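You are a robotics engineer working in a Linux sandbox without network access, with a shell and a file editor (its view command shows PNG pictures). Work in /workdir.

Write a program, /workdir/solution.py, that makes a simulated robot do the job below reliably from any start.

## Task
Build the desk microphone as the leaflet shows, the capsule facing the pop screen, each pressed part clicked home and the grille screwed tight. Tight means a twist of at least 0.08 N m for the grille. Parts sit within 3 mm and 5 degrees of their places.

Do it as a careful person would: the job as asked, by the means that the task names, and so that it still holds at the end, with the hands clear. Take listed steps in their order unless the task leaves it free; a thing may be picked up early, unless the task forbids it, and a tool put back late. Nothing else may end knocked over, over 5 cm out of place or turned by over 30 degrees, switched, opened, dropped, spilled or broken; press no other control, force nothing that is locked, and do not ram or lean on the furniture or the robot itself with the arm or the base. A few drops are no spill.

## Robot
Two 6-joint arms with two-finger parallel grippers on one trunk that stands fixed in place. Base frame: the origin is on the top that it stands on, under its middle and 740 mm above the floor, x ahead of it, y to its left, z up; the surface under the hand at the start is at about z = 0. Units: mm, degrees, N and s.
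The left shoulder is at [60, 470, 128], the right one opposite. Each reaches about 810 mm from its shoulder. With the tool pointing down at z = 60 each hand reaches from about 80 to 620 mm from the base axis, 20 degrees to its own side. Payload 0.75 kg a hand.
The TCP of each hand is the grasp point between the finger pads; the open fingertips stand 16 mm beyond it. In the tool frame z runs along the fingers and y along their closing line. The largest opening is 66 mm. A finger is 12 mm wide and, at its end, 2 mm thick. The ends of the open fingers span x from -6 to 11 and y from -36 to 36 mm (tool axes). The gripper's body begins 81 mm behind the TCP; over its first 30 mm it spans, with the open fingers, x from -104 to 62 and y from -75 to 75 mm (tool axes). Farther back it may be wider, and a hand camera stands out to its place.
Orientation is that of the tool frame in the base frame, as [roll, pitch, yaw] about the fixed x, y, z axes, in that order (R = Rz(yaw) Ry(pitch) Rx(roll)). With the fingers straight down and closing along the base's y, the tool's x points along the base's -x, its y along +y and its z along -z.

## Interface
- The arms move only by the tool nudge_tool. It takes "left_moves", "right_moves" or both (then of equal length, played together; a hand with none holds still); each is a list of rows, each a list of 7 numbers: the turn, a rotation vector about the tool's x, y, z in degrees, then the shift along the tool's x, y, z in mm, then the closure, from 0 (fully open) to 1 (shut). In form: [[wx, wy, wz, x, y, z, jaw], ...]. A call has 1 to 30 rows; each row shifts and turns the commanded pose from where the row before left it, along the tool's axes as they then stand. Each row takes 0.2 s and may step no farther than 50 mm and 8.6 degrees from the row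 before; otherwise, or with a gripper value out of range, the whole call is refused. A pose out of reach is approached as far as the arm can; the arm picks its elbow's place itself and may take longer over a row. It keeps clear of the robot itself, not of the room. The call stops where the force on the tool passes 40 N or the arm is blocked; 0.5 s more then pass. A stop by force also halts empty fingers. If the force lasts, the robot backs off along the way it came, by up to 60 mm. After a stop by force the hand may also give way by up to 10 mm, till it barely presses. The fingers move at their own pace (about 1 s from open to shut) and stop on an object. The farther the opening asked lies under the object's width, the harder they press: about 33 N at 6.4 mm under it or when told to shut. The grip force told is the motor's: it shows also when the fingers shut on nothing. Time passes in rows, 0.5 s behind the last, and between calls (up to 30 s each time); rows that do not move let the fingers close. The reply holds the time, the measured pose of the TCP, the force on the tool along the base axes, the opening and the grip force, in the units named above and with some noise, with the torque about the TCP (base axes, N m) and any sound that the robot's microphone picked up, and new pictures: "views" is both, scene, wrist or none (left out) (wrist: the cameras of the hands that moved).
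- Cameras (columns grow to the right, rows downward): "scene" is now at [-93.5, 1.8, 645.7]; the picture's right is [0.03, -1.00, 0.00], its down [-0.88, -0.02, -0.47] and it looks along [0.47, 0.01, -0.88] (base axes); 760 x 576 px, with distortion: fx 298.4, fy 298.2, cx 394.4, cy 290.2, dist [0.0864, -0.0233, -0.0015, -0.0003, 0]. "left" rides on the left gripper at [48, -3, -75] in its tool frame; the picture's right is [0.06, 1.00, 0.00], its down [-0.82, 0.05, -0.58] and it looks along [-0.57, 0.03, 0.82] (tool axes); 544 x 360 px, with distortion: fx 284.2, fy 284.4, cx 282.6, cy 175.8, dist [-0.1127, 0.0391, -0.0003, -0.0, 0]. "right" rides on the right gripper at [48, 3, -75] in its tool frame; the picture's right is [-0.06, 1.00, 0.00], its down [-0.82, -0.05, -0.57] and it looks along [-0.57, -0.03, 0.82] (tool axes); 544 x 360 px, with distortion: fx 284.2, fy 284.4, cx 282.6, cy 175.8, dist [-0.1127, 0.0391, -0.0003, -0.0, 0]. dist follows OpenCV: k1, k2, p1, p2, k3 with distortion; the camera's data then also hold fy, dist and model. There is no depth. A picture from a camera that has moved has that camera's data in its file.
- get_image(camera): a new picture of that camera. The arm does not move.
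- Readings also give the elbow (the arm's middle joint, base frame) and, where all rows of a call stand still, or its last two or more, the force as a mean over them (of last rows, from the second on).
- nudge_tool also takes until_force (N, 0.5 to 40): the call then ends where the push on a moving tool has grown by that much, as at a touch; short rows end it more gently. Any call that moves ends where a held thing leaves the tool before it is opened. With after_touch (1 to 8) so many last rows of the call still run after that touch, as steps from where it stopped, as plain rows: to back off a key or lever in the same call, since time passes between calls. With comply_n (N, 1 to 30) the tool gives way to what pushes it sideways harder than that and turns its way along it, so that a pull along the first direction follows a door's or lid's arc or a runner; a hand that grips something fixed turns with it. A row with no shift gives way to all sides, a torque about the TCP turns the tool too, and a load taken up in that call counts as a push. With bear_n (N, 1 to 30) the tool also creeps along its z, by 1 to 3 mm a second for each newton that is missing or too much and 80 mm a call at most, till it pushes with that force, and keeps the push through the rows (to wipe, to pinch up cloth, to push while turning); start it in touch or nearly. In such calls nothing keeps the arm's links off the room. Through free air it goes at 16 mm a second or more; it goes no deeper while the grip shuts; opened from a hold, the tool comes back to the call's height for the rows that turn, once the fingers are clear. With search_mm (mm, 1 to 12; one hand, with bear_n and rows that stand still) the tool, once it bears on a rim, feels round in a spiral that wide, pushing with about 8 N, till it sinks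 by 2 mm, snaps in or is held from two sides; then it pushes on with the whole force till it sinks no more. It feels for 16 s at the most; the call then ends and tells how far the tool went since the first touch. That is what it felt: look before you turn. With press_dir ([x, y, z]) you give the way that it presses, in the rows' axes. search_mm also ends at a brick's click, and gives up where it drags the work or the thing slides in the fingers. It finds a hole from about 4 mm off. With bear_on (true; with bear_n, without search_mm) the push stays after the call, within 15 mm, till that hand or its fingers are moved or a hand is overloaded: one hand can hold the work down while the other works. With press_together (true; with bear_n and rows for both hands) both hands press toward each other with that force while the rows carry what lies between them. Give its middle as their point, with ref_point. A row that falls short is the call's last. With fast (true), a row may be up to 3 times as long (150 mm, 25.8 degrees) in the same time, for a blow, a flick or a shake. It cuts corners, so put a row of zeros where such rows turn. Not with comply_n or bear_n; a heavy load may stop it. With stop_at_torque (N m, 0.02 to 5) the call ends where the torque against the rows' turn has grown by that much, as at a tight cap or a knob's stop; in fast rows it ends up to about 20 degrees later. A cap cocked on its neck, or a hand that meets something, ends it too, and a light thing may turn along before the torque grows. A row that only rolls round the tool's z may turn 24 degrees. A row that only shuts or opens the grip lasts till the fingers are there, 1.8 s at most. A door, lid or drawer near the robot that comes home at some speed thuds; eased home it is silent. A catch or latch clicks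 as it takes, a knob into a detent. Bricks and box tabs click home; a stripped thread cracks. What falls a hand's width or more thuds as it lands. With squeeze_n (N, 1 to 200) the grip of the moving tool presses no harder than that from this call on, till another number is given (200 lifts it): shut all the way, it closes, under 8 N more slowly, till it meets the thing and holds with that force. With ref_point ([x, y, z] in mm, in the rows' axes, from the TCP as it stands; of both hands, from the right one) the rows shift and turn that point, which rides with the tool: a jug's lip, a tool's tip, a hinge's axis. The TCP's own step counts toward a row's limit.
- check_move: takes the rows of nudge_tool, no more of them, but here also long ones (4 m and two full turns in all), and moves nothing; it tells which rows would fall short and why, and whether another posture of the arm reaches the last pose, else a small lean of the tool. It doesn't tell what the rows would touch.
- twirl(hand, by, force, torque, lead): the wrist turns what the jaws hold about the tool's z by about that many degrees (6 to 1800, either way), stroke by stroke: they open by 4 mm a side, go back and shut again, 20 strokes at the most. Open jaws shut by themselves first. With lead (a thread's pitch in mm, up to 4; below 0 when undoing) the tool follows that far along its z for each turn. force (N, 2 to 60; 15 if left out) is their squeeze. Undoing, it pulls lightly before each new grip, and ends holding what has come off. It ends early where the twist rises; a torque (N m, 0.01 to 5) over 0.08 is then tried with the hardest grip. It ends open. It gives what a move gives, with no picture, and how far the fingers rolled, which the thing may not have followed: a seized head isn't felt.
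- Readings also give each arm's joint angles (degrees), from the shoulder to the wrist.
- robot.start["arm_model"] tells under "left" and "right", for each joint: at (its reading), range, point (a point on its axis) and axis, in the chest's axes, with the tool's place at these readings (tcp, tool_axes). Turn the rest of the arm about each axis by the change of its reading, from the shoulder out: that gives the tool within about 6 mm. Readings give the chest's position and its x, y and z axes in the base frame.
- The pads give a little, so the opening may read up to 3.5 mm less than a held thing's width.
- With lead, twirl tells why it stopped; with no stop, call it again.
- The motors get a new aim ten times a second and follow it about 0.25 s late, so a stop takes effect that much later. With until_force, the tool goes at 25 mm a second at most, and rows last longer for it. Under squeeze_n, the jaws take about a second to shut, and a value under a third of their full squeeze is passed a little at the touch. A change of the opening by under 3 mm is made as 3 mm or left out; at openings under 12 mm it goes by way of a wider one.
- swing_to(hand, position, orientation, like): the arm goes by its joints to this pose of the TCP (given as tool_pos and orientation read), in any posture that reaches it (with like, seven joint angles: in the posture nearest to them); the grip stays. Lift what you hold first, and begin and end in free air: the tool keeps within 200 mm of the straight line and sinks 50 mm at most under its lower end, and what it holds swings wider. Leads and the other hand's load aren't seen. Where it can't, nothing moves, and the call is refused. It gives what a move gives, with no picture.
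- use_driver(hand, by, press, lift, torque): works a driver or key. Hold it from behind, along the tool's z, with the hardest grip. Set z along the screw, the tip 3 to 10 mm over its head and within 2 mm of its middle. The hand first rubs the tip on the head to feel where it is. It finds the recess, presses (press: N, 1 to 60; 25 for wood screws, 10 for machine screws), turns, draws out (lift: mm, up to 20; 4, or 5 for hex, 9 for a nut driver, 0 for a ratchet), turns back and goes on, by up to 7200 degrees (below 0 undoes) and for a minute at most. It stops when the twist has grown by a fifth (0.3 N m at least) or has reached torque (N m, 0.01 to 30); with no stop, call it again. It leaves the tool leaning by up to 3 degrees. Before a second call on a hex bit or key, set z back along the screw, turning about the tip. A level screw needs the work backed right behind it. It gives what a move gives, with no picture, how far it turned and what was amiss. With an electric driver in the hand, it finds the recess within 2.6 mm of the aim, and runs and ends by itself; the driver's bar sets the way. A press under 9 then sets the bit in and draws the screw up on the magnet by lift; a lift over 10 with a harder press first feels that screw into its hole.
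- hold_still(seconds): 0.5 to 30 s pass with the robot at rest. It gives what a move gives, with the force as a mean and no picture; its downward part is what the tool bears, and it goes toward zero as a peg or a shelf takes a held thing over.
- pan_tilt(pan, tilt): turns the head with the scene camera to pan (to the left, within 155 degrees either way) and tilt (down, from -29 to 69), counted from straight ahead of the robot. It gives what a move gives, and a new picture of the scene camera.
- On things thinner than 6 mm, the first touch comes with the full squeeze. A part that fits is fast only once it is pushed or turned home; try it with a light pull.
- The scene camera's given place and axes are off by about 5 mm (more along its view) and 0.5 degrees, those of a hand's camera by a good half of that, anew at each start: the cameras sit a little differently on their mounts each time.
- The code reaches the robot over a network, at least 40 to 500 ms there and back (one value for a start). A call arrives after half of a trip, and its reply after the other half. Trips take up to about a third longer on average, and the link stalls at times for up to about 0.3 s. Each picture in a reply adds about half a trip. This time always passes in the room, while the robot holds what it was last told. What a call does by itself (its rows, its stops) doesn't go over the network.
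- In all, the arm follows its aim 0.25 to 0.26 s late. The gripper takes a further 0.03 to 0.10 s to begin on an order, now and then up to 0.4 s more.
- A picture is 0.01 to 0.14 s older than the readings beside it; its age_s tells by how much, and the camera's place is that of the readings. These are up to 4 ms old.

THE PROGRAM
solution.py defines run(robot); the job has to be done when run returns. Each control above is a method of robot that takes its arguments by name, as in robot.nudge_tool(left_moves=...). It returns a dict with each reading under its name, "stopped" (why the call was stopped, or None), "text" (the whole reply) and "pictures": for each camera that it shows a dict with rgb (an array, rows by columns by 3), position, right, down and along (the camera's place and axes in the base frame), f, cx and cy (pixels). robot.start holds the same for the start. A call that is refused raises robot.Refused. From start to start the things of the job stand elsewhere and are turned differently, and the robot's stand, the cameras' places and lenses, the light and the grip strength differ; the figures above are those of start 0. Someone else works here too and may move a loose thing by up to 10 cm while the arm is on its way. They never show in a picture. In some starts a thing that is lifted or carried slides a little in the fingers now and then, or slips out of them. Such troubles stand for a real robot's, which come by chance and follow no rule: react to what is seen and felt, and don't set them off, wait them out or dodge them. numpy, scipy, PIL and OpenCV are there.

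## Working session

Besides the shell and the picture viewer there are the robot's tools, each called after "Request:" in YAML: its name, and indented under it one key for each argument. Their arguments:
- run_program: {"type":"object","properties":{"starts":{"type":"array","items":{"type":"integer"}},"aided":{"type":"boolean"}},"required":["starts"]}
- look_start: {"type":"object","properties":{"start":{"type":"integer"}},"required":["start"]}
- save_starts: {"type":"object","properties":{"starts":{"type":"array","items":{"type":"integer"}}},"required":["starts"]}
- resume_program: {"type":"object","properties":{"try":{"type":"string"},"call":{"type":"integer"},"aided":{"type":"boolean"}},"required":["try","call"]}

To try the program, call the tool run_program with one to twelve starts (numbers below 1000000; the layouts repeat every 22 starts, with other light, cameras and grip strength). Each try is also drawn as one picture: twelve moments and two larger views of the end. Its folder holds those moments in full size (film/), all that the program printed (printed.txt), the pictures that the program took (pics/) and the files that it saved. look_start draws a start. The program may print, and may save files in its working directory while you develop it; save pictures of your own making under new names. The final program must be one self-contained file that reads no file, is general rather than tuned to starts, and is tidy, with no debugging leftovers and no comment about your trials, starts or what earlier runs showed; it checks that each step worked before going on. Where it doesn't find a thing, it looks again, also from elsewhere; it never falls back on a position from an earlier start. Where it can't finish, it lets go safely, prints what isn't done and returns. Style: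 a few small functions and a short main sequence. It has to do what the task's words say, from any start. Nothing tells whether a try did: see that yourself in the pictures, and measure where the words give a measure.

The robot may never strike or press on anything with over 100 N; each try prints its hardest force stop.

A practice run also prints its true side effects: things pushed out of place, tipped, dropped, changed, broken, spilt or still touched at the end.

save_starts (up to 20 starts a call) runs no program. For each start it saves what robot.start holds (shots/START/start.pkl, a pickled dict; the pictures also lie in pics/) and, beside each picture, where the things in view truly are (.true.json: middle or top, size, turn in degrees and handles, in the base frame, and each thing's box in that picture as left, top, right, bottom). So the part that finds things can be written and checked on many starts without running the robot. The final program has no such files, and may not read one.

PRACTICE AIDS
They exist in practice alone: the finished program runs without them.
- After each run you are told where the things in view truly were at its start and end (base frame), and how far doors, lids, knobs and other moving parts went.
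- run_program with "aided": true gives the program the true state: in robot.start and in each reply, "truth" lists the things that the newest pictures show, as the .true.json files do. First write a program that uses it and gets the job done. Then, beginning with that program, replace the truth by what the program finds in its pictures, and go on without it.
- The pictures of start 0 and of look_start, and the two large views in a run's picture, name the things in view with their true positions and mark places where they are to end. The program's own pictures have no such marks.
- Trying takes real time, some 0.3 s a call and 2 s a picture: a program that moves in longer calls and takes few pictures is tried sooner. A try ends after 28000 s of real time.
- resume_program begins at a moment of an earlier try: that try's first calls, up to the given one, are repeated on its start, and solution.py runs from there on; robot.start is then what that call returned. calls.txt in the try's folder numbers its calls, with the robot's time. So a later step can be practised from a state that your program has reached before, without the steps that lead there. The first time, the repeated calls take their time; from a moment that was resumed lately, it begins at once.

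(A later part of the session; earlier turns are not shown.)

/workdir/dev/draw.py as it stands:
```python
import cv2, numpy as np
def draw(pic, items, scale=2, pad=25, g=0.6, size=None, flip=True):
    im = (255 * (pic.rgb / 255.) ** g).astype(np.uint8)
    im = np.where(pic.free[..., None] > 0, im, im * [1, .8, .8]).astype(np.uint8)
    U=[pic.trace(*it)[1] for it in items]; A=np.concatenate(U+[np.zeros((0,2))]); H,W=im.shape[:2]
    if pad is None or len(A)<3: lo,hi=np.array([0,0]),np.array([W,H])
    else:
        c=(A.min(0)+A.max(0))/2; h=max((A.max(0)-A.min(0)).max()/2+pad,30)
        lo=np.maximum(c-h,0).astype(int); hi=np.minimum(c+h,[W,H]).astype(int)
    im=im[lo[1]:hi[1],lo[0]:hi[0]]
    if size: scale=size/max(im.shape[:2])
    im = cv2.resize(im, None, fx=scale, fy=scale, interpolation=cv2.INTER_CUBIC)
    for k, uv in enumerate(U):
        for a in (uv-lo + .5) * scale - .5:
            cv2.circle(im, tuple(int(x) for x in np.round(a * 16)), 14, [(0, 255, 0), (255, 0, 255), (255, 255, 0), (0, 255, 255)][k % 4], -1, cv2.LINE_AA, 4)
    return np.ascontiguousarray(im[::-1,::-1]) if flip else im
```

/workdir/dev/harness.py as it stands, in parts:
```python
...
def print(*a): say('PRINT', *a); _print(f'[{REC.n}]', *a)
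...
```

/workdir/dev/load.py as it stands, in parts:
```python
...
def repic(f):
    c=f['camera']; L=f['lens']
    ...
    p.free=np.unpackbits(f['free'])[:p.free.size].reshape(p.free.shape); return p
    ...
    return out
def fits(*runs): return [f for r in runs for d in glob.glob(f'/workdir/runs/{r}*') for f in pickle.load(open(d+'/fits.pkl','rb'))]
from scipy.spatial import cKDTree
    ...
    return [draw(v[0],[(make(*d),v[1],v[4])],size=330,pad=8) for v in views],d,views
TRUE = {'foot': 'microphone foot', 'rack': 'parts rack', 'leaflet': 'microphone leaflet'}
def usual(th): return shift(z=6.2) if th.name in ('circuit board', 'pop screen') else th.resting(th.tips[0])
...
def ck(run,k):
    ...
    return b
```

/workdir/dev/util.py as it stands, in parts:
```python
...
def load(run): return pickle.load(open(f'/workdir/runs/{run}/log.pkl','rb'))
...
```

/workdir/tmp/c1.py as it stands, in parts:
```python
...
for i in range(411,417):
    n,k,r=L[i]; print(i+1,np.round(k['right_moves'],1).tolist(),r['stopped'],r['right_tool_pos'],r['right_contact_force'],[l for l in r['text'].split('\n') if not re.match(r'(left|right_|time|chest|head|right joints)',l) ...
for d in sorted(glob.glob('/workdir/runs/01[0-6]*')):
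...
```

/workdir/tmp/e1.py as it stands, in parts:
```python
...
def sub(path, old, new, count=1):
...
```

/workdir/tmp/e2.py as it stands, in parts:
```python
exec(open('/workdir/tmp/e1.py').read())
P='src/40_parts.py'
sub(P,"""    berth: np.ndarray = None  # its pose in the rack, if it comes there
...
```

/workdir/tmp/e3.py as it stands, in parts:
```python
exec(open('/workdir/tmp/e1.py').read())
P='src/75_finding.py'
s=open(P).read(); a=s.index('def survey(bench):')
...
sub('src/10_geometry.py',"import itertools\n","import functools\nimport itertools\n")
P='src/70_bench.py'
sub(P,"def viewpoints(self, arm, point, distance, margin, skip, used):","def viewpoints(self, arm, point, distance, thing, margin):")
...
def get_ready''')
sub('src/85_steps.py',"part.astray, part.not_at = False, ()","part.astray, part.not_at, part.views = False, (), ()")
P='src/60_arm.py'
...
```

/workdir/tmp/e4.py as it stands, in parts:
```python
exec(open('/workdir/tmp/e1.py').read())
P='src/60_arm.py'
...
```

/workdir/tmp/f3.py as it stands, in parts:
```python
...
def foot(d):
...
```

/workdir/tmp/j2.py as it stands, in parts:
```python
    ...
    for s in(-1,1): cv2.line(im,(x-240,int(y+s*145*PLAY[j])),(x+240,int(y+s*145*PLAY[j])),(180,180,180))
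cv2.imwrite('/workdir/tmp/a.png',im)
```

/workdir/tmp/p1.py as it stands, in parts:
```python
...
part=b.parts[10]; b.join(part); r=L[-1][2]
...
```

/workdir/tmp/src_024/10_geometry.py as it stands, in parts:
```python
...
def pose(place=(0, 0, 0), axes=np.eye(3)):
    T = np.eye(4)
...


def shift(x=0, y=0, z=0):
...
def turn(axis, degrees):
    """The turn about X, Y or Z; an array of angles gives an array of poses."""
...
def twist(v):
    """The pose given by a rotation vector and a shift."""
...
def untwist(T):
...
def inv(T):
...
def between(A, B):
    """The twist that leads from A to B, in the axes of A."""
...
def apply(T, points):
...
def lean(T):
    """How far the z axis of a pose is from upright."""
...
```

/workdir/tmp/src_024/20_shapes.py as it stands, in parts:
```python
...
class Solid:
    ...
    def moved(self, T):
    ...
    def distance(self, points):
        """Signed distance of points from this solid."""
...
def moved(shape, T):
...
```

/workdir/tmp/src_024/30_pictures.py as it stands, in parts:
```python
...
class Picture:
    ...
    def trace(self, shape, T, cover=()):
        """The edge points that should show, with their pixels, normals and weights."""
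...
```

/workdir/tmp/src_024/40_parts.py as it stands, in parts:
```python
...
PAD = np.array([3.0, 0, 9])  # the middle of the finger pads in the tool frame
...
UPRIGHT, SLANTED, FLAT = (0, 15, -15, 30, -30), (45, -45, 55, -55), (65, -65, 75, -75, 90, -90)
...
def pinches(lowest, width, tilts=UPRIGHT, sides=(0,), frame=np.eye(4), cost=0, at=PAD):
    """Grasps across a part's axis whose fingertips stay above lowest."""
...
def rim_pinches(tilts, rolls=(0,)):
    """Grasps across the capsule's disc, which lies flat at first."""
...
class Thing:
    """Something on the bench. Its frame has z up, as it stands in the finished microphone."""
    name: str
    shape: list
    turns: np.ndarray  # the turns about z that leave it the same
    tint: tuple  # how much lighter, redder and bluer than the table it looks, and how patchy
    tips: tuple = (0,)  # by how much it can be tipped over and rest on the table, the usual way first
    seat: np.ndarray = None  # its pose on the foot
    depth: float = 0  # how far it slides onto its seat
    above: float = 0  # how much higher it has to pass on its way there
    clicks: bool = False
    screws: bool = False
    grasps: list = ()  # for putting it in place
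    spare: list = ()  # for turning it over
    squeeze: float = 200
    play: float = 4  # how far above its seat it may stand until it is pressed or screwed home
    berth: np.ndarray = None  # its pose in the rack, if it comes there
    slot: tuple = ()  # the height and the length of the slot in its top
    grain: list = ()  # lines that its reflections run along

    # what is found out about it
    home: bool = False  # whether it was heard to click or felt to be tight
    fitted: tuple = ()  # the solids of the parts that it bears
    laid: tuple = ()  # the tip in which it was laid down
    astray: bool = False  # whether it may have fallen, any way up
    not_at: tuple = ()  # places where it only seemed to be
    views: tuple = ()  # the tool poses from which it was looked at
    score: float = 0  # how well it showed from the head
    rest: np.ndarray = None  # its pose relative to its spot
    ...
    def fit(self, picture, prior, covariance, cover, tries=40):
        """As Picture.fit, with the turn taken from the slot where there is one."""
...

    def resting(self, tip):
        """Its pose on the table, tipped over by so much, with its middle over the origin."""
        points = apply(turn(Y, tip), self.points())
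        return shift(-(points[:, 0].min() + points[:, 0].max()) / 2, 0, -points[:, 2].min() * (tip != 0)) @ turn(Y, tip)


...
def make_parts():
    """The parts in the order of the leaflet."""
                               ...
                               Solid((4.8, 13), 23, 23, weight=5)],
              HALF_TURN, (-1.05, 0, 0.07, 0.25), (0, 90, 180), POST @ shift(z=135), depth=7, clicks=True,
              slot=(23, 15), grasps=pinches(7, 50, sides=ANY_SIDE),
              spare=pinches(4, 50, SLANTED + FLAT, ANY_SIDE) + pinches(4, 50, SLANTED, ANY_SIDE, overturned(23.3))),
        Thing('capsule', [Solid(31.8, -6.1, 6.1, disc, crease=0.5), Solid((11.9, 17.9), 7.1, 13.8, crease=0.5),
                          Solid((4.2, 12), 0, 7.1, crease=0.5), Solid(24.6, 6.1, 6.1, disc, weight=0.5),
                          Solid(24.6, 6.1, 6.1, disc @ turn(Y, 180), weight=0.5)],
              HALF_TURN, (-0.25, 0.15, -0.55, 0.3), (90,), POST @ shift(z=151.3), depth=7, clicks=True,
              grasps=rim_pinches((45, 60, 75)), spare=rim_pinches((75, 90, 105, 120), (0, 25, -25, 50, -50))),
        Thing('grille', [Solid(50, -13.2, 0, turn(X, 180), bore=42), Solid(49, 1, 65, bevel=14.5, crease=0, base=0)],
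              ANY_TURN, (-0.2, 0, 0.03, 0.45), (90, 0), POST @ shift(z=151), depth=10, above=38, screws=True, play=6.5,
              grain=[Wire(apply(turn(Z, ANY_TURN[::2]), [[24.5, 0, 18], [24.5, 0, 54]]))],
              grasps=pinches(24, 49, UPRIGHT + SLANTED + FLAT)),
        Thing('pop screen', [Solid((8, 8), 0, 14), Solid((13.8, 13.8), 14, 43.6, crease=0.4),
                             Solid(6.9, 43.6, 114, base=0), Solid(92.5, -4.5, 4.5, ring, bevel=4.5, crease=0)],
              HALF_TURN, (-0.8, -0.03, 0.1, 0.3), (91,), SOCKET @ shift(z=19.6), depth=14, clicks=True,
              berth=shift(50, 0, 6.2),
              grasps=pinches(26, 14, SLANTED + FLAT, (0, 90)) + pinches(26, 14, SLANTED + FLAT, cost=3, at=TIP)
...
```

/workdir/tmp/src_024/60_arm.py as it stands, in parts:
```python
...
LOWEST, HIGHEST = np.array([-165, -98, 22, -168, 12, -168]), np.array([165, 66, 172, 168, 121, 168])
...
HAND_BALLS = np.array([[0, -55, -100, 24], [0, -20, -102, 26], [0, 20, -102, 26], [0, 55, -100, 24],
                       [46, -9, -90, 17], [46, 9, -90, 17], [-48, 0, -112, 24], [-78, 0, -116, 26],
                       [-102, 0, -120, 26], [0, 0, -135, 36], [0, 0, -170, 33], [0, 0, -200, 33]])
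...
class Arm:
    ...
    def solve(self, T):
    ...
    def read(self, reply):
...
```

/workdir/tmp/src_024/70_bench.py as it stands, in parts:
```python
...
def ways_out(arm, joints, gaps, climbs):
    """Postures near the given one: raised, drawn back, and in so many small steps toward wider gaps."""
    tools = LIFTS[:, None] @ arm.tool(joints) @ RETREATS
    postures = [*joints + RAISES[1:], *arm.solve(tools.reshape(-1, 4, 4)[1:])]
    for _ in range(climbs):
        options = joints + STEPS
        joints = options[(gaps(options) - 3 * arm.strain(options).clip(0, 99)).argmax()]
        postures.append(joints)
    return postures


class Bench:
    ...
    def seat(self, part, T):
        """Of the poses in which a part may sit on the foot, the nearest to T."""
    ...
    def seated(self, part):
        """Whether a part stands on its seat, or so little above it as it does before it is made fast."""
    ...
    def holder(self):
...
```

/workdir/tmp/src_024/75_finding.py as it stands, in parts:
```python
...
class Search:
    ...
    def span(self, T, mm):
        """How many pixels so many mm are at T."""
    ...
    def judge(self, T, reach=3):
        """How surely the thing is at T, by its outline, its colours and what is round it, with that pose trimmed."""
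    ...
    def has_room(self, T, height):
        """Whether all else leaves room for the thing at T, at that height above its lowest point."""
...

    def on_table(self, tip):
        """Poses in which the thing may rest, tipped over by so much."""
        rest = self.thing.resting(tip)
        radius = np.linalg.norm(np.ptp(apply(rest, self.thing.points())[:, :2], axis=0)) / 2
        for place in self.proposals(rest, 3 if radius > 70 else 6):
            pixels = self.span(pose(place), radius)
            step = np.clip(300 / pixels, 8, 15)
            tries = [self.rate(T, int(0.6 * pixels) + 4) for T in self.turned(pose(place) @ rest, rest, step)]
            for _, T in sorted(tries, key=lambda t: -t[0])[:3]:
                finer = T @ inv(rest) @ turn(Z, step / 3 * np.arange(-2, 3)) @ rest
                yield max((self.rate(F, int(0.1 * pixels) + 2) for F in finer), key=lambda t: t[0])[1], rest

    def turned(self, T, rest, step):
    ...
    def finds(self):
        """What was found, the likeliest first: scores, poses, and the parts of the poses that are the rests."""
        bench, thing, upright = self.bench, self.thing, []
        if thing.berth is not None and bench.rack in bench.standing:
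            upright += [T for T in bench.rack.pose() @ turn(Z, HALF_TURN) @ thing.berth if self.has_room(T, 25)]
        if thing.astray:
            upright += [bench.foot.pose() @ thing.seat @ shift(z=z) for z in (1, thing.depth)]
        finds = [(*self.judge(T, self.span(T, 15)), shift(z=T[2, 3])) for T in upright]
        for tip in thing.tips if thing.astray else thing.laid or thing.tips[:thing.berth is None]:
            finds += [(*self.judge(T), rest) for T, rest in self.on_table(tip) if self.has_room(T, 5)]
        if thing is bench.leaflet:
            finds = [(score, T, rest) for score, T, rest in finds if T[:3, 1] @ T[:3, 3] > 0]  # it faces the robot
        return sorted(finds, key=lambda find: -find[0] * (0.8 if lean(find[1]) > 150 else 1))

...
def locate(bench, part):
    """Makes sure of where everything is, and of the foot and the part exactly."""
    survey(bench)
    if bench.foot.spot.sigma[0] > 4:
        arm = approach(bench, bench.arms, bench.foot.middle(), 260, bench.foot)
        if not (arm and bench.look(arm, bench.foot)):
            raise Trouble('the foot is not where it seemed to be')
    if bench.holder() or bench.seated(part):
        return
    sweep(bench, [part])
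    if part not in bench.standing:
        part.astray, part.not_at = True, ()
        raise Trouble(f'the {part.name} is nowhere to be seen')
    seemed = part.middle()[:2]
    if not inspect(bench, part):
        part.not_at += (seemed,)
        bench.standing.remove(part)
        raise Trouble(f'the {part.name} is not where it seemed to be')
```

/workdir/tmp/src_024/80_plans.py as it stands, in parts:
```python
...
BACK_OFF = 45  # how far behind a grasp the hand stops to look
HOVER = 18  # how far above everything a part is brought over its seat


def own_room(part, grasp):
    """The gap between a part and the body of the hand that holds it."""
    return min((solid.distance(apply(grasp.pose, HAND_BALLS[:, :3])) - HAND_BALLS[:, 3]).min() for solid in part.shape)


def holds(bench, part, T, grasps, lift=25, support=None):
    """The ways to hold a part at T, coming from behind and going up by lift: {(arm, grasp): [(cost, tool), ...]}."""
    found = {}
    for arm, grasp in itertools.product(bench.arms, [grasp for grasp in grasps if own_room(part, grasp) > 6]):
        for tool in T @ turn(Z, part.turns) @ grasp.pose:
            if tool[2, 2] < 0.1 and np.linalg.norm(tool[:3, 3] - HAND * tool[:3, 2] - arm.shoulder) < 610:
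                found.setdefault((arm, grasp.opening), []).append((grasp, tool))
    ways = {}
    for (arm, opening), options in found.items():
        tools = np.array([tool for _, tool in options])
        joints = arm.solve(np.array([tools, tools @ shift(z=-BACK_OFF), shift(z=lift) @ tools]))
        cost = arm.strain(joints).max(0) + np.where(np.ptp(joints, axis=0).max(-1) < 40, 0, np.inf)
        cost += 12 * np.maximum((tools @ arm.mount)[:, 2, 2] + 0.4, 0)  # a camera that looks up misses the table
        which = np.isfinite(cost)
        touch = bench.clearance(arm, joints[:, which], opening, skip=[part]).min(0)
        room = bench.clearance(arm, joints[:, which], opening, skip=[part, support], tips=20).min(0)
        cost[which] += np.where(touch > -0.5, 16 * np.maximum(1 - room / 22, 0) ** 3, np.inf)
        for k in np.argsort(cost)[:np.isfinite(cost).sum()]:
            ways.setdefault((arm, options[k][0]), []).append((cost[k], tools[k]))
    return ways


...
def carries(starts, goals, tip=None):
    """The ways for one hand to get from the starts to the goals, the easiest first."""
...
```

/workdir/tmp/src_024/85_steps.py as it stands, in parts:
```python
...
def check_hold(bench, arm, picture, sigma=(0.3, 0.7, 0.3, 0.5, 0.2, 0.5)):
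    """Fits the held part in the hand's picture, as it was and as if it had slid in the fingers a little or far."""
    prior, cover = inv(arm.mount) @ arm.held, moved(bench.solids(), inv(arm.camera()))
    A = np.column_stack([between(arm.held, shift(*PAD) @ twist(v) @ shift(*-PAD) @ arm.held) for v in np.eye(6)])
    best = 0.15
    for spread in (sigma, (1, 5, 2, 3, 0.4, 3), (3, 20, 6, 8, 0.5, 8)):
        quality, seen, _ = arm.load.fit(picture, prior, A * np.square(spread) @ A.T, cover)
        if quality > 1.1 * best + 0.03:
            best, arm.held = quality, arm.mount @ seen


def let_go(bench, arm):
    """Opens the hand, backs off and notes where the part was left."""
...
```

```bash
cd /workdir; cat dev/mock.py | head -60; cat tmp/p1.py; cat > tmp/q1.py <<'E'
exec(open('/workdir/dev/load.py').read())
import time
permitted=lambda b,a,t: True
def show(w): return f'{w.cost:.1f} {w.arm.side} w{w.grasp.width} z{w.grasp.pose[2,3]:.0f} tip {w.tip} tilt {lean(w.start @ turn(X, 180)):.0f} {lean(w.goal @ turn(X, 180)):.0f} {w.arm.solve(w.start).round()} {w.arm.solve(w.goal).round()} to {w.goal[:3, 3].round()}'
for k in (4,10):
    b,_,n,t=ck('024_start26',k); part=b.parts[k]
    print(part.name,'foot',b.foot.spot.value,'rack',b.rack.spot.value,part.spot.value)
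    starts=holds(b,part,part.pose(),part.grasps,support=b.rack)
    seats=holds(b,part,b.foot.pose()@part.seat,part.grasps,part.depth+part.above+HOVER,b.foot)
    for nm,d in (('starts',starts),('seats',seats)):
        print(nm)
        for (arm,g),v in sorted(d.items(),key=lambda kv:kv[1][0][0]+kv[0][1].cost)[:12]:
            print('  ',arm.side,f'w{g.width} z{g.pose[2,3]:.0f} cost {g.cost:.1f} {v[0][0]:.1f} tilt {lean(v[0][1]@turn(X,180)):.0f}',arm.solve(v[0][1]).round())
    for w in carries(starts,seats)[:6]: print(show(w))
E
python tmp/q1.py
```

```text
import sys,os,pickle,glob,json,numpy as np
from scipy.spatial.transform import Rotation as R
class Mock:
    class Refused(Exception): pass
    def __init__(s,n):
        s.start=pickle.load(open(f'/workdir/shots/{n}/start.pkl','rb'))
        s.start['truth']=json.load(open(glob.glob(f'/workdir/shots/{n}/pics/*scene.true.json')[0]))['things']
        s.r=dict(s.start); s.r['stopped']=None; s.r['text']=''
    def nudge_tool(s,left_moves=None,right_moves=None,**k):
        for side,rows in (('left',left_moves),('right',right_moves)):
            if not rows: continue
            assert len(rows)<=30
            p=np.array(s.r[side+'_tool_pos'],float); A=R.from_euler('xyz',s.r[side+'_orientation'],degrees=True)
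            for r in rows:
                assert np.linalg.norm(r[:3])<=8.6 and np.linalg.norm(r[3:6])<=50,r
                p=p+A.apply(r[3:6]); A=A*R.from_rotvec(r[:3],degrees=True)
            s.r[side+'_tool_pos']=list(p); s.r[side+'_orientation']=list(A.as_euler('xyz',degrees=True)); s.r[side+'_opening']=66*(1-r[6]); s.r['time']+=.2*len(rows)+.7
        return dict(s.r)
    def check_move(s,**k): return {'text':'every row is in reach'}
    def twirl(s,**k): return dict(s.r)
    def pan_tilt(s,**k): return dict(s.r)
    def get_image(s,camera): return dict(s.r)
if __name__=='__main__':
    os.makedirs('/workdir/tmp/mock',exist_ok=True); os.chdir('/workdir/tmp/mock')
    g={}; exec(compile(open('/workdir/solution.py').read(),'/workdir/solution.py','exec'),g); g['run'](Mock(int(sys.argv[1])))
exec(open('/workdir/dev/load.py').read())
b=ck('023_start24',10)[0]; L=pickle.load(open('runs/023_start24/calls.pkl','rb'))
print([ (n,r['text'][:80]) for n,k,r in L[-3:]])
part=b.parts[10]; b.join(part); r=L[-1][2]
for a in b.arms: a.read(r); a.robot=Mock(0)
a=b.arms[1]; print(a.joints,a.tool(),b.foot.pose()[:3,3],heading(b.foot.pose()[:,0]))
print('gap',b.clearance(a,a.joints[None],66), b.apart(a,a.joints[None],66), 'other',b.arms[0].joints)
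c,rad=a.balls(a.joints,66)
for s in b.solids()+b.fixed():
    d=s.distance(c)-rad
    if d.min()<12: print(s.half,d.min().round(1),d.argmin())
try: print(len(b.route(a,PARKED)))
except Trouble as t: print(t)
circuit board foot [106.38 122.35  -1.41   0.     0.     0.  ] rack [ 198.6  -309.29   76.67    0.      0.      0.  ] [ 208.66 -259.93 -103.33   -0.      0.      0.  ]
starts
   right w26 z57 cost 0.0 0.0 tilt 0 [ 56.  -9. 133.  -2.  53. -20.]
   right w26 z57 cost 0.6 0.0 tilt 15 [ 60.   1. 123.  -7.  68. -14.]
   right w26 z56 cost 1.2 0.0 tilt 30 [ 63.  11. 114. -10.  81. -11.]
   right w26 z53 cost 1.8 0.3 tilt 45 [ 64.  22. 106. -12.  94.  -9.]
   right w12 z55 cost 6.0 0.3 tilt 0 [ 56.  -9. 134.  -2.  53.  69.]
   right w12 z55 cost 6.6 0.3 tilt 15 [ 46.  -4. 129.  12.  61.  51.]
   right w12 z57 cost 6.6 0.5 tilt 15 [ 68. -11. 137. -21.  50.  92.]
   right w12 z55 cost 7.2 0.2 tilt 30 [ 38.   4. 125.  22.  71.  40.]
   right w12 z58 cost 7.2 0.8 tilt 30 [  39.    3.  125.   21.   71. -139.]
   left w26 z58 cost 2.2 10.4 tilt 55 [ 71.  64.  31.  40.  43. -53.]
   right w26 z59 cost 0.6 14.7 tilt 15 [ 51. -17. 143.   8.  40. -33.]
seats
   left w26 z57 cost 0.0 0.1 tilt 0 [ 75.   3. 105.  -0.  74.  73.]
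   left w26 z57 cost 0.6 0.1 tilt 15 [ 67.   6. 102.  14.  80.  62.]
   left w26 z59 cost 0.6 0.2 tilt 15 [ 84.   1. 108. -16.  72.  87.]
   left w26 z56 cost 1.2 0.2 tilt 30 [61. 12. 99. 26. 88. 53.]
   left w26 z60 cost 1.2 0.5 tilt 30 [ 93.   2. 111. -32.  73. 102.]
   left w26 z53 cost 1.8 0.4 tilt 45 [56. 18. 96. 35. 96. 47.]
   left w26 z51 cost 2.2 0.7 tilt 55 [104.  10. 115. -54.  82. -56.]
   left w26 z48 cost 2.6 0.8 tilt 65 [107.  15. 116. -61.  88. -49.]
   left w26 z45 cost 3.0 1.0 tilt 75 [109.  20. 116. -67.  93. -43.]
   left w26 z59 cost 1.8 3.5 tilt 45 [  56.   17.   96.   35.   96. -132.]
   left w12 z55 cost 6.0 0.0 tilt 0 [ 76.   3. 105.  -0.  74. -16.]
   left w12 z55 cost 6.6 0.0 tilt 15 [ 78.  13.  93.  -3.  91. -14.]
7.8 right w12 z57 tip None tilt 15 15 [ 68. -11. 137. -21.  50.  92.] [83. 42. 44. -0. 77. -6.] to [141. 122. 135.]
8.1 right w12 z57 tip None tilt 15 15 [  47.   -4.  130.   12.   61. -128.] [83. 42. 44. -0. 77. -6.] to [141. 122. 135.]
8.6 right w12 z58 tip None tilt 30 30 [ 80.  -9. 140. -39.  54. 116.] [82. 30. 70.  3. 49. -8.] to [141. 120. 136.]
8.6 right w12 z58 tip None tilt 30 30 [  39.    3.  125.   21.   71. -139.] [82. 30. 70.  3. 49. -8.] to [141. 120. 136.]
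19.2 left w26 z58 tip None tilt 55 55 [ 71.  64.  31.  40.  43. -53.] [  54.   22.   95.   41.  102. -135.] to [149. 121. 136.]
19.3 left w26 z58 tip None tilt 55 55 [ 71.  64.  31.  40.  43. -53.] [104.   9. 114. -54.  82. 123.] to [134. 122. 136.]
pop screen foot [106.21 123.72  -0.37   0.     0.     0.  ] rack [ 198.6  -309.29   76.67    0.      0.      0.  ] [ 187.07 -357.94 -103.33    0.      0.      0.  ]
starts
   right w14 z40 cost 0.0 0.1 tilt 45 [ 59.  10. 129. -15.  83. -11.]
   right w7 z61 cost 2.4 0.0 tilt 45 [ 45.   8. 125.  -4.  89.  -1.]
   right w7 z61 cost 2.4 0.0 tilt 45 [ 52.   8. 126. -10.  88.  -6.]
   right w7 z61 cost 2.4 0.1 tilt 45 [ 59.   6. 128. -15.  87. -12.]
   right w7 z61 cost 2.4 0.1 tilt 45 [ 66.   4. 132. -21.  84. -17.]
   right w7 z61 cost 2.4 0.2 tilt 45 [ 73.   1. 136. -26.  81. -22.]
   right w7 z59 cost 2.8 0.0 tilt 55 [ 53.  15. 122. -10.  95.  -5.]
   right w7 z59 cost 2.8 0.0 tilt 55 [ 38.  16. 122.   2.  96.   5.]
   right w7 z59 cost 2.8 0.1 tilt 55 [ 45.  16. 121.  -4.  96.  -1.]
   right w7 z59 cost 2.8 0.1 tilt 55 [ 61.  14. 125. -16.  93. -10.]
   right w7 z59 cost 2.8 0.1 tilt 55 [ 68.  11. 128. -22.  90. -14.]
   right w7 z59 cost 2.8 0.2 tilt 55 [ 76.   9. 133. -28.  87. -18.]
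seats
   left w14 z40 cost 0.0 0.4 tilt 45 [114.  19. 112. -41.  79. -47.]
   left w14 z38 cost 0.4 0.7 tilt 55 [117.  24. 110. -47.  85. -41.]
   left w7 z61 cost 2.4 0.4 tilt 45 [114.  16. 110. -41.  81. -49.]
   left w7 z61 cost 2.4 0.5 tilt 45 [116.  11. 119. -48.  72. -55.]
   left w7 z61 cost 2.4 0.7 tilt 45 [117.   5. 128. -55.  62. -60.]
   left w7 z59 cost 2.8 0.5 tilt 55 [117.  21. 109. -47.  87. -44.]
   left w14 z41 cost 3.0 0.4 tilt 45 [115.  19. 111. -41.  79. -47.]
   left w7 z59 cost 2.8 0.7 tilt 55 [120.  15. 119. -55.  78. -47.]
   left w7 z59 cost 2.8 0.9 tilt 55 [121.   9. 129. -64.  68. -49.]
   left w7 z81 cost 3.4 0.4 tilt 45 [114.  14. 109. -41.  84. -52.]
   left w7 z81 cost 3.4 0.5 tilt 45 [116.   8. 118. -47.  75. -58.]
   left w7 z59 cost 2.8 1.2 tilt 55 [120.   2. 139. -76.  57. -50.]
7.8 right w7 z77 tip None tilt 65 65 [ 30.  19. 120.   9. 104.   9.] [81. 29. 98. 96. 34. 62.] to [ 51. 116.  97.]
8.8 right w7 z97 tip None tilt 65 65 [ 30.  16. 119.   9. 107.  10.] [81. 27. 97. 92. 34. 67.] to [ 51. 116. 117.]
13.1 right w7 z105 tip None tilt 45 45 [  25.   -1.  127.   13.   94. -161.] [ 88.  24.  88.  26.  25. -37.] to [ 47. 120. 125.]
16.0 right w7 z95 tip None tilt 75 75 [ 29.  23. 117.  10. 112.   9.] [ 80.  29. 101. 112.  42.  47.] to [ 51. 116. 114.]
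21.2 right w7 z97 tip None tilt 65 65 [ 22.  14. 122.  16. 105.  15.] [ 87.  23. 104. 119.  18.  50.] to [ 49. 115. 117.]
23.2 right w7 z104 tip None tilt 55 55 [  23.    6.  124.   14.  100. -163.] [ 88.  22.  96.  62.  15. -72.] to [ 48. 119. 124.]
```

```bash
cd /workdir; cat > tmp/d4.py <<'E'
import re,glob,collections,numpy as np
S=collections.defaultdict(list)
for d in sorted(glob.glob('/workdir/runs/02[1234]*')):
    part=None; fn=None; last=None
    for l in open(d+'/dev.txt'):
        m=re.search(r'\]  (FIT_ON|SET_DOWN|PUSH_HOME|PICK|LOCATE|SCREW_DOWN) (.*)',l)
        if m:
            if fn=='FIT_ON' and last: S[part].append((d[-9:].replace('_start','_'),*last))
            fn,part=m[1],m[2]; last=None
        m=re.search(r'press off \[(.*?)\].*F \[(.*?)\]',l)
        if m: last=(round(float(m[1].split()[2]),1),round(float(m[2].split()[2])),'snap' in l)
        if 'JOINED' in l and fn=='FIT_ON' and last: S[part].append((d[-9:].replace('_start','_'),*last)); fn=None
for p,v in S.items():
    z=np.array([x[1] for x in v]); print(p,len(v),'z',np.percentile(z,[0,10,50,90,100]).round(1),[x for x in v if x[2]<9 and not x[3]])
E
python tmp/d4.py
```

```text
gain knob 23 z [-1.1 -0.4  0.2  1.5  2. ] []
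stem tube 23 z [-0.6  0.   0.3  0.7  1.1] []
rubber damper 23 z [-1.8 -1.5 -0.8 -0.4  0.4] []
bottom cup 22 z [-0.8 -0.6  0.4  1.1  1.2] []
circuit board 25 z [-5.5 -1.3  0.5  4.4  8. ] [('3_33', 6.0, 6, False), ('4_28', -4.7, 1, False)]
brass band 20 z [-1.   0.1  0.3  0.7  1.2] []
body sleeve 20 z [0.  0.4 0.6 1.1 1.6] [('3_24', 0.7, 1, False), ('3_25', 1.1, 6, False), ('3_28', 1.6, 2, False)]
capsule deck 28 z [-0.3 -0.   0.5  5.5  6.8] [('3_34', 5.5, 6, False), ('3_34', 5.3, 5, False), ('3_34', 6.8, 3, False), ('3_34', 6.3, 7, False), ('3_34', 5.2, 8, False), ('3_34', 5.2, 2, False), ('3_34', 5.4, 7, False), ('3_34', 5.5, 5, False), ('3_34', 5.1, 4, False)]
capsule 18 z [-0.7 -0.4  0.7  1.3  1.5] []
grille 17 z [2.4 2.8 3.3 3.9 4.3] []
pop screen 13 z [-1.7 -1.  -0.6  0.1 11.1] [('4_26', 11.1, 8, False)]
```

```bash
cd /workdir; cat > tmp/e25.py <<'E'
exec(open('/workdir/tmp/e1.py').read())
P='src/40_parts.py'
sub(P,"""    tips: tuple = (0,)  # by how much it can be tipped over and rest on the table, the usual way first
""","""    tips: tuple = (0,)  # by how much it can be tipped over and rest on the table, the usual way first
""")
sub(P,"""    grain: list = ()  # lines that its reflections run along
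""","""    grain: list = ()  # lines that its reflections run along
    rolls: tuple = ()  # by how much it may have rolled over sideways after a fall
""")
sub(P,'''    def resting(self, tip):
        """Its pose on the table, tipped over by so much, with its middle over the origin."""
        points = apply(turn(Y, tip), self.points())
        return shift(-(points[:, 0].min() + points[:, 0].max()) / 2, 0, -points[:, 2].min() * (tip != 0)) @ turn(Y, tip)
''','''    def resting(self, tip, axis=Y):
        """Its pose on the table, tipped over by so much, with its middle over the origin."""
        points = apply(turn(axis, tip), self.points())
        middle = (points.min(0) + points.max(0)) / 2
        return shift(-middle[0], -middle[1] * axis[0], -points[:, 2].min() * (tip != 0)) @ turn(axis, tip)

    def rests(self):
        """The ways in which it may now rest on the table."""
        if self.astray:
            return [self.resting(tip) for tip in self.tips] + [self.resting(roll, X) for roll in self.rolls]
        return [self.resting(tip) for tip in self.laid or self.tips[:self.berth is None]]
''')
sub(P,"""              grasps=rim_pinches((45, 60, 75)), spare=rim_pinches((75, 90, 105, 120), (0, 25, -25, 50, -50))),
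""","""              rolls=(71,), grasps=rim_pinches((45, 60, 75)) + pinches(20, 12, SLANTED + FLAT, (90,), cost=1),
              spare=rim_pinches((75, 90, 105, 120), (0, 25, -25))),
""")
F='src/75_finding.py'
sub(F,'''    def on_table(self, tip):
        """Poses in which the thing may rest, tipped over by so much."""
        rest = self.thing.resting(tip)
''','''    def on_table(self, rest):
        """Poses in which the thing may rest in that way."""
''')
sub(F,"""for F in finer), key=lambda t: t[0])[1], rest
""","""for F in finer), key=lambda t: t[0])[1]
""")
sub(F,"""        if thing.astray:
            upright +=""","""        if thing.astray and not any(np.linalg.norm(seat[:2, 3] - place) < 25 for place in thing.not_at):
            upright +=""")
sub(F,"""            upright += [bench.foot.pose() @ thing.seat @ shift(z=z) for z in (1, thing.depth)]
""","""            upright += [bench.foot.pose() @ thing.seat @ shift(z=z) for z in (1, thing.depth)]
""")
sub(F,"""        if thing.astray and not any(np.linalg.norm(seat[:2, 3] - place) < 25 for place in thing.not_at):
""","""        if thing.astray:
""")
sub(F,"""        finds = [(*self.judge(T, self.span(T, 15)), shift(z=T[2, 3])) for T in upright]
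        for tip in thing.tips if thing.astray else thing.laid or thing.tips[:thing.berth is None]:
            finds += [(*self.judge(T), rest) for T, rest in self.on_table(tip) if self.has_room(T, 5)]
""","""        finds = [(*self.judge(T, self.span(T, 15)), shift(z=T[2, 3])) for T in upright
                 if all(np.linalg.norm(T[:2, 3] - place) > 25 for place in thing.not_at)]
        for rest in thing.rests():
            finds += [(*self.judge(T), rest) for T in self.on_table(rest) if self.has_room(T, 5)]
""")
sub(F,"if bench.holder() or bench.seated(part):","if bench.holder() or (bench.seated(part) and not part.astray):")
B='src/70_bench.py'
sub(B,"""        postures.append(joints)
    return postures
""","""        postures.append(joints)
    return np.clip(postures, LOWEST + 1, HIGHEST - 1)
""")
L='src/80_plans.py'
sub(L,'''def own_room(part, grasp):
    """The gap between a part and the body of the hand that holds it."""
    return min((solid.distance(apply(grasp.pose, HAND_BALLS[:, :3])) - HAND_BALLS[:, 3]).min() for solid in part.shape)
''','''def fits_hand(part, grasp):
    """Whether a part in this grasp is clear of the hand's body, and of the fingers but for where they pinch it."""
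    faces = FINGER_FACE + Y * (grasp.width / 2 + 0.7)
    points = apply(grasp.pose, np.vstack([HAND_BALLS[:, :3], faces, faces * [1, -1, 1]]))
    needed = np.r_[HAND_BALLS[:, 3] + 6, np.zeros(2 * len(faces))]
    return all((solid.distance(points) > needed).all() for solid in part.shape)
''')
sub(L,"if own_room(part, grasp) > 6]","if fits_hand(part, grasp)]")
sub(L,"""HOVER = 18  # how far above everything a part is brought over its seat
""","""HOVER = 18  # how far above everything a part is brought over its seat
FINGER_FACE = np.linspace(np.linspace([-0.5, 0, 15], [9.2, 0, 15], 9), np.linspace([-15, 0, -25], [17, 0, -25], 9), 11)
""")
sub(L,"faces = FINGER_FACE + Y","faces = FINGER_FACE.reshape(-1, 3) + Y")
S='src/85_steps.py'
sub(S,'''    best = 0.15
    for spread in (sigma, (1, 5, 2, 3, 0.4, 3), (3, 20, 6, 8, 0.5, 8)):
        quality, seen, _ = arm.load.fit(picture, prior, A * np.square(spread) @ A.T, cover)
        if quality > 1.1 * best + 0.03:
            best, arm.held = quality, arm.mount @ seen
''','''    best = 0.15
    for spread in (sigma, (1, 5, 2, 3, 0.4, 3), (3, 20, 6, 8, 0.5, 8)):
        quality, seen, _ = arm.load.fit(picture, prior, A * np.square(spread) @ A.T, cover)
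        turned, slid = np.linalg.norm(between(prior @ pad, seen @ pad).reshape(2, 3), axis=1)
        merit = quality - min(0.015 * (turned + slid), 0.2)
        if merit > best + 0.03:
            best, arm.held = merit, arm.mount @ seen
''')
sub(S,'''    A = np.column_stack([between(arm.held, shift(*PAD) @ twist(v) @ shift(*-PAD) @ arm.held) for v in np.eye(6)])
''','''    pad = inv(arm.held) @ shift(*PAD)
    A = np.column_stack([untwist(pad @ twist(v) @ inv(pad)) for v in np.eye(6)])
''')
E
python tmp/e25.py; sed -n 1,22p src/85_steps.py; cat > tmp/q2.py <<'E'
exec(open('/workdir/dev/load.py').read())
def own_room(part, grasp): return min((solid.distance(apply(grasp.pose, HAND_BALLS[:, :3])) - HAND_BALLS[:, 3]).min() for solid in part.shape)
for p in make_parts():
    G=[*p.grasps,*p.spare]
    old=[g for g in G if own_room(p,g)>6]; new=[g for g in old if fits_hand(p,g)]
    print(p.name,len(G),len(old),len(new), sorted({(g.width,round(lean(g.pose@turn(X,180)))) for g in old if g not in new}))
p=make_parts()[8]
for r in (25,30,35,40,45,50): print(r,[int(fits_hand(p,g)) for g in rim_pinches((75,90,105,120),(r,))])
print(p.resting(71,X)); print(np.sort(apply(p.resting(71,X),p.points())[:,2])[:8])
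E
python tmp/q2.py
```

```text
# ---------------------------------------------------------------- handling parts

ASIDES = [(0, 0), (0, 0), *(1.2 * turn(Z, np.array([0, 180, 60, 240, 120, 300]))[:, :2, 0])]


def check_hold(bench, arm, picture, sigma=(0.3, 0.7, 0.3, 0.5, 0.2, 0.5)):
    """Fits the held part in the hand's picture, as it was and as if it had slid in the fingers a little or far."""
    prior, cover = inv(arm.mount) @ arm.held, moved(bench.solids(), inv(arm.camera()))
    pad = inv(arm.held) @ shift(*PAD)
    A = np.column_stack([untwist(pad @ twist(v) @ inv(pad)) for v in np.eye(6)])
    best = 0.15
    for spread in (sigma, (1, 5, 2, 3, 0.4, 3), (3, 20, 6, 8, 0.5, 8)):
        quality, seen, _ = arm.load.fit(picture, prior, A * np.square(spread) @ A.T, cover)
        turned, slid = np.linalg.norm(between(prior @ pad, seen @ pad).reshape(2, 3), axis=1)
        merit = quality - min(0.015 * (turned + slid), 0.2)
        if merit > best + 0.03:
            best, arm.held = merit, arm.mount @ seen


def let_go(bench, arm):
    """Opens the hand, backs off and notes where the part was left."""
    arm.relax()
gain knob 19 19 19 []
stem tube 15 15 15 []
rubber damper 15 15 15 []
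bottom cup 228 228 204 [(43, 90)]
circuit board 20 20 20 []
brass band 15 15 15 []
body sleeve 15 15 15 []
capsule deck 228 228 228 []
capsule 40 40 40 []
grille 15 15 15 []
pop screen 390 317 281 [(7, 45), (7, 55), (7, 65)]
25 [1, 1, 1, 1, 1, 1, 1, 1]
30 [1, 1, 1, 1, 1, 1, 0, 1]
35 [1, 1, 1, 1, 0, 1, 0, 0]
40 [1, 1, 0, 0, 0, 0, 0, 0]
45 [0, 0, 0, 0, 0, 0, 0, 0]
50 [0, 0, 0, 0, 0, 0, 0, 0]
[[ 1.    0.    0.    0.  ]
 [ 0.    0.33 -0.95 20.44]
 [ 0.    0.95  0.33  6.23]
 [ 0.    0.    0.    1.  ]]
[0.   0.   0.08 0.08 0.56 0.56 0.57 0.57]
```

```bash
cd /workdir; cat > tmp/q3.py <<'E'
exec(open('/workdir/dev/load.py').read())
ims=[]
L=pickle.load(open('runs/024_start26/calls.pkl','rb'))
for i in range(755,766):
    t={t['name']:t for t in L[i][2].get('truth') or []}
    print(i,L[i][0],L[i][2].get('right_tool_pos'),[(t[n]['centre'],t[n].get('tilt')) for n in ('parts rack','pop screen') if n in t])
for d in sorted(glob.glob('/workdir/runs/024*')):
    F=pickle.load(open(d+'/fits.pkl','rb'))
    for k,name in ((4,'circuit board'),(10,'pop screen')):
        f=next((f for f in F if f['fn']=='check_hold' and f['name']==name),None)
        if f is None: continue
        b=ck(os.path.basename(d),k)[0]; pic=repic(f)
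        prior=inv(pic.camera)@b.rack.pose(); cover=moved(b.parts[k].shape,f['out'][1])
        q,T,_=pic.fit(b.rack.shape,prior,np.diag(np.square([.3,.3,4,6,6,1.])),cover)
        print(d[-7:],name,round(q,2),between(prior,T).round(1),len(pic.trace(b.rack.shape,T,cover)[0]))
        ims.append(cv2.resize(draw(pic,[(b.rack.shape,T,cover)],scale=1,pad=None,flip=False),(326,216)))
ims+=[0*ims[0]]*(-len(ims)%4)
cv2.imwrite('tmp/a.png',np.vstack([np.hstack(ims[i:i+4]) for i in range(0,len(ims),4)])[...,::-1])
E
python tmp/q3.py
```

```text
755 nudge_tool [200.9, -367.3, 118.7] [([197.0, -318.0, 10.0], 0), ([185.0, -366.0, 109.0], 0)]
756 nudge_tool [189.0, -367.2, 104.3] [([197.0, -318.0, 10.0], 0), ([185.0, -366.0, 109.0], 0)]
757 nudge_tool [189.0, -366.5, 103.9] [([197.0, -318.0, 10.0], 0), ([185.0, -366.0, 109.0], 0)]
758 nudge_tool [188.9, -366.4, 103.8] [([197.0, -318.0, 10.0], 0), ([184.0, -365.0, 109.0], 0)]
759 nudge_tool [188.8, -366.5, 103.8] [([197.0, -318.0, 10.0], 0), ([184.0, -365.0, 109.0], 0)]
760 nudge_tool [188.0, -365.9, 126.1] [([189.0, -319.0, 23.0], 9), ([183.0, -365.0, 131.0], 1)]
761 check_move None [([190.0, -319.0, 24.0], 9), ([184.0, -365.0, 132.0], 2)]
762 nudge_tool [35.6, 121.6, 159.7] [([89.0, 87.0, 50.0], 11), ([43.0, 119.0, 152.0], 11)]
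763 nudge_tool [35.5, 123.1, 159.4] [([89.0, 87.0, 50.0], 11), ([43.0, 120.0, 151.0], 11)]
764 nudge_tool [35.3, 130.6, 159.3] [([86.0, 94.0, 49.0], 9), ([44.0, 129.0, 151.0], 9)]
765 nudge_tool [35.4, 129.2, 159.3] [([86.0, 93.0, 49.0], 9), ([44.0, 127.0, 151.0], 9)]
start14 circuit board 0.55 [ 0.  -0.   0.7  0.  -3.3  0.5] 17
start15 circuit board 0.43 [-0.  -0.   0.3 -0.   3.8  0. ] 19
start15 pop screen 0.47 [ 0.   0.  -0.1  2.1  2.6 -0. ] 26
start16 circuit board 0.43 [-0.  -0.  -0.3  0.   2.5  0.3] 18
start16 pop screen 0.72 [ 0.  -0.  -0.6 -4.2  2.4  0.5] 66
start17 circuit board 0.54 [-0.  -0.   0.6  0.   0.6  0.5] 19
start17 pop screen 0.61 [ 0.   0.   1.5 -1.1 -0.6  0.6] 45
start18 circuit board 0.42 [ 0.  -0.   0.3  0.  -1.   0.1] 21
start18 pop screen 0.7 [-0.  -0.   0.1  0.8  0.1  0. ] 28
start20 circuit board 0.6 [-0.  -0.   1.9  0.   2.7  0.5] 19
start21 circuit board 0.49 [-0.  -0.   1.3  0.   0.8  0.6] 19
start21 pop screen 0.3 [ 0. -0.  0.  0.  0.  0.] 10
start26 circuit board 0.58 [ -0.1   0.1  -0.9 -10.7   6.3   0.2] 77
start26 pop screen 0.3 [ 0. -0. -0.  0. -0. -0.] 0
start28 circuit board 0.33 [ 0.   0.  -0.8  0.  -4.5  0.2] 20
start29 circuit board 0.31 [-0.  -0.   0.7 -0.   0.5  0.2] 17
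start29 pop screen 0.57 [-0.   0.   0.8 -0.3  3.   0.1] 15
start34 circuit board 0.36 [-0.  -0.   0.2  0.  -1.9  0.3] 18
start34 pop screen 0.3 [-0. -0. -0.  0. -0.  0.] 5
start35 circuit board 0.43 [-0.   0.   1.3 -0.  -0.3  0. ] 21
start35 pop screen 0.61 [-0.   0.   1.4 -2.1  0.5 -0. ] 15
```

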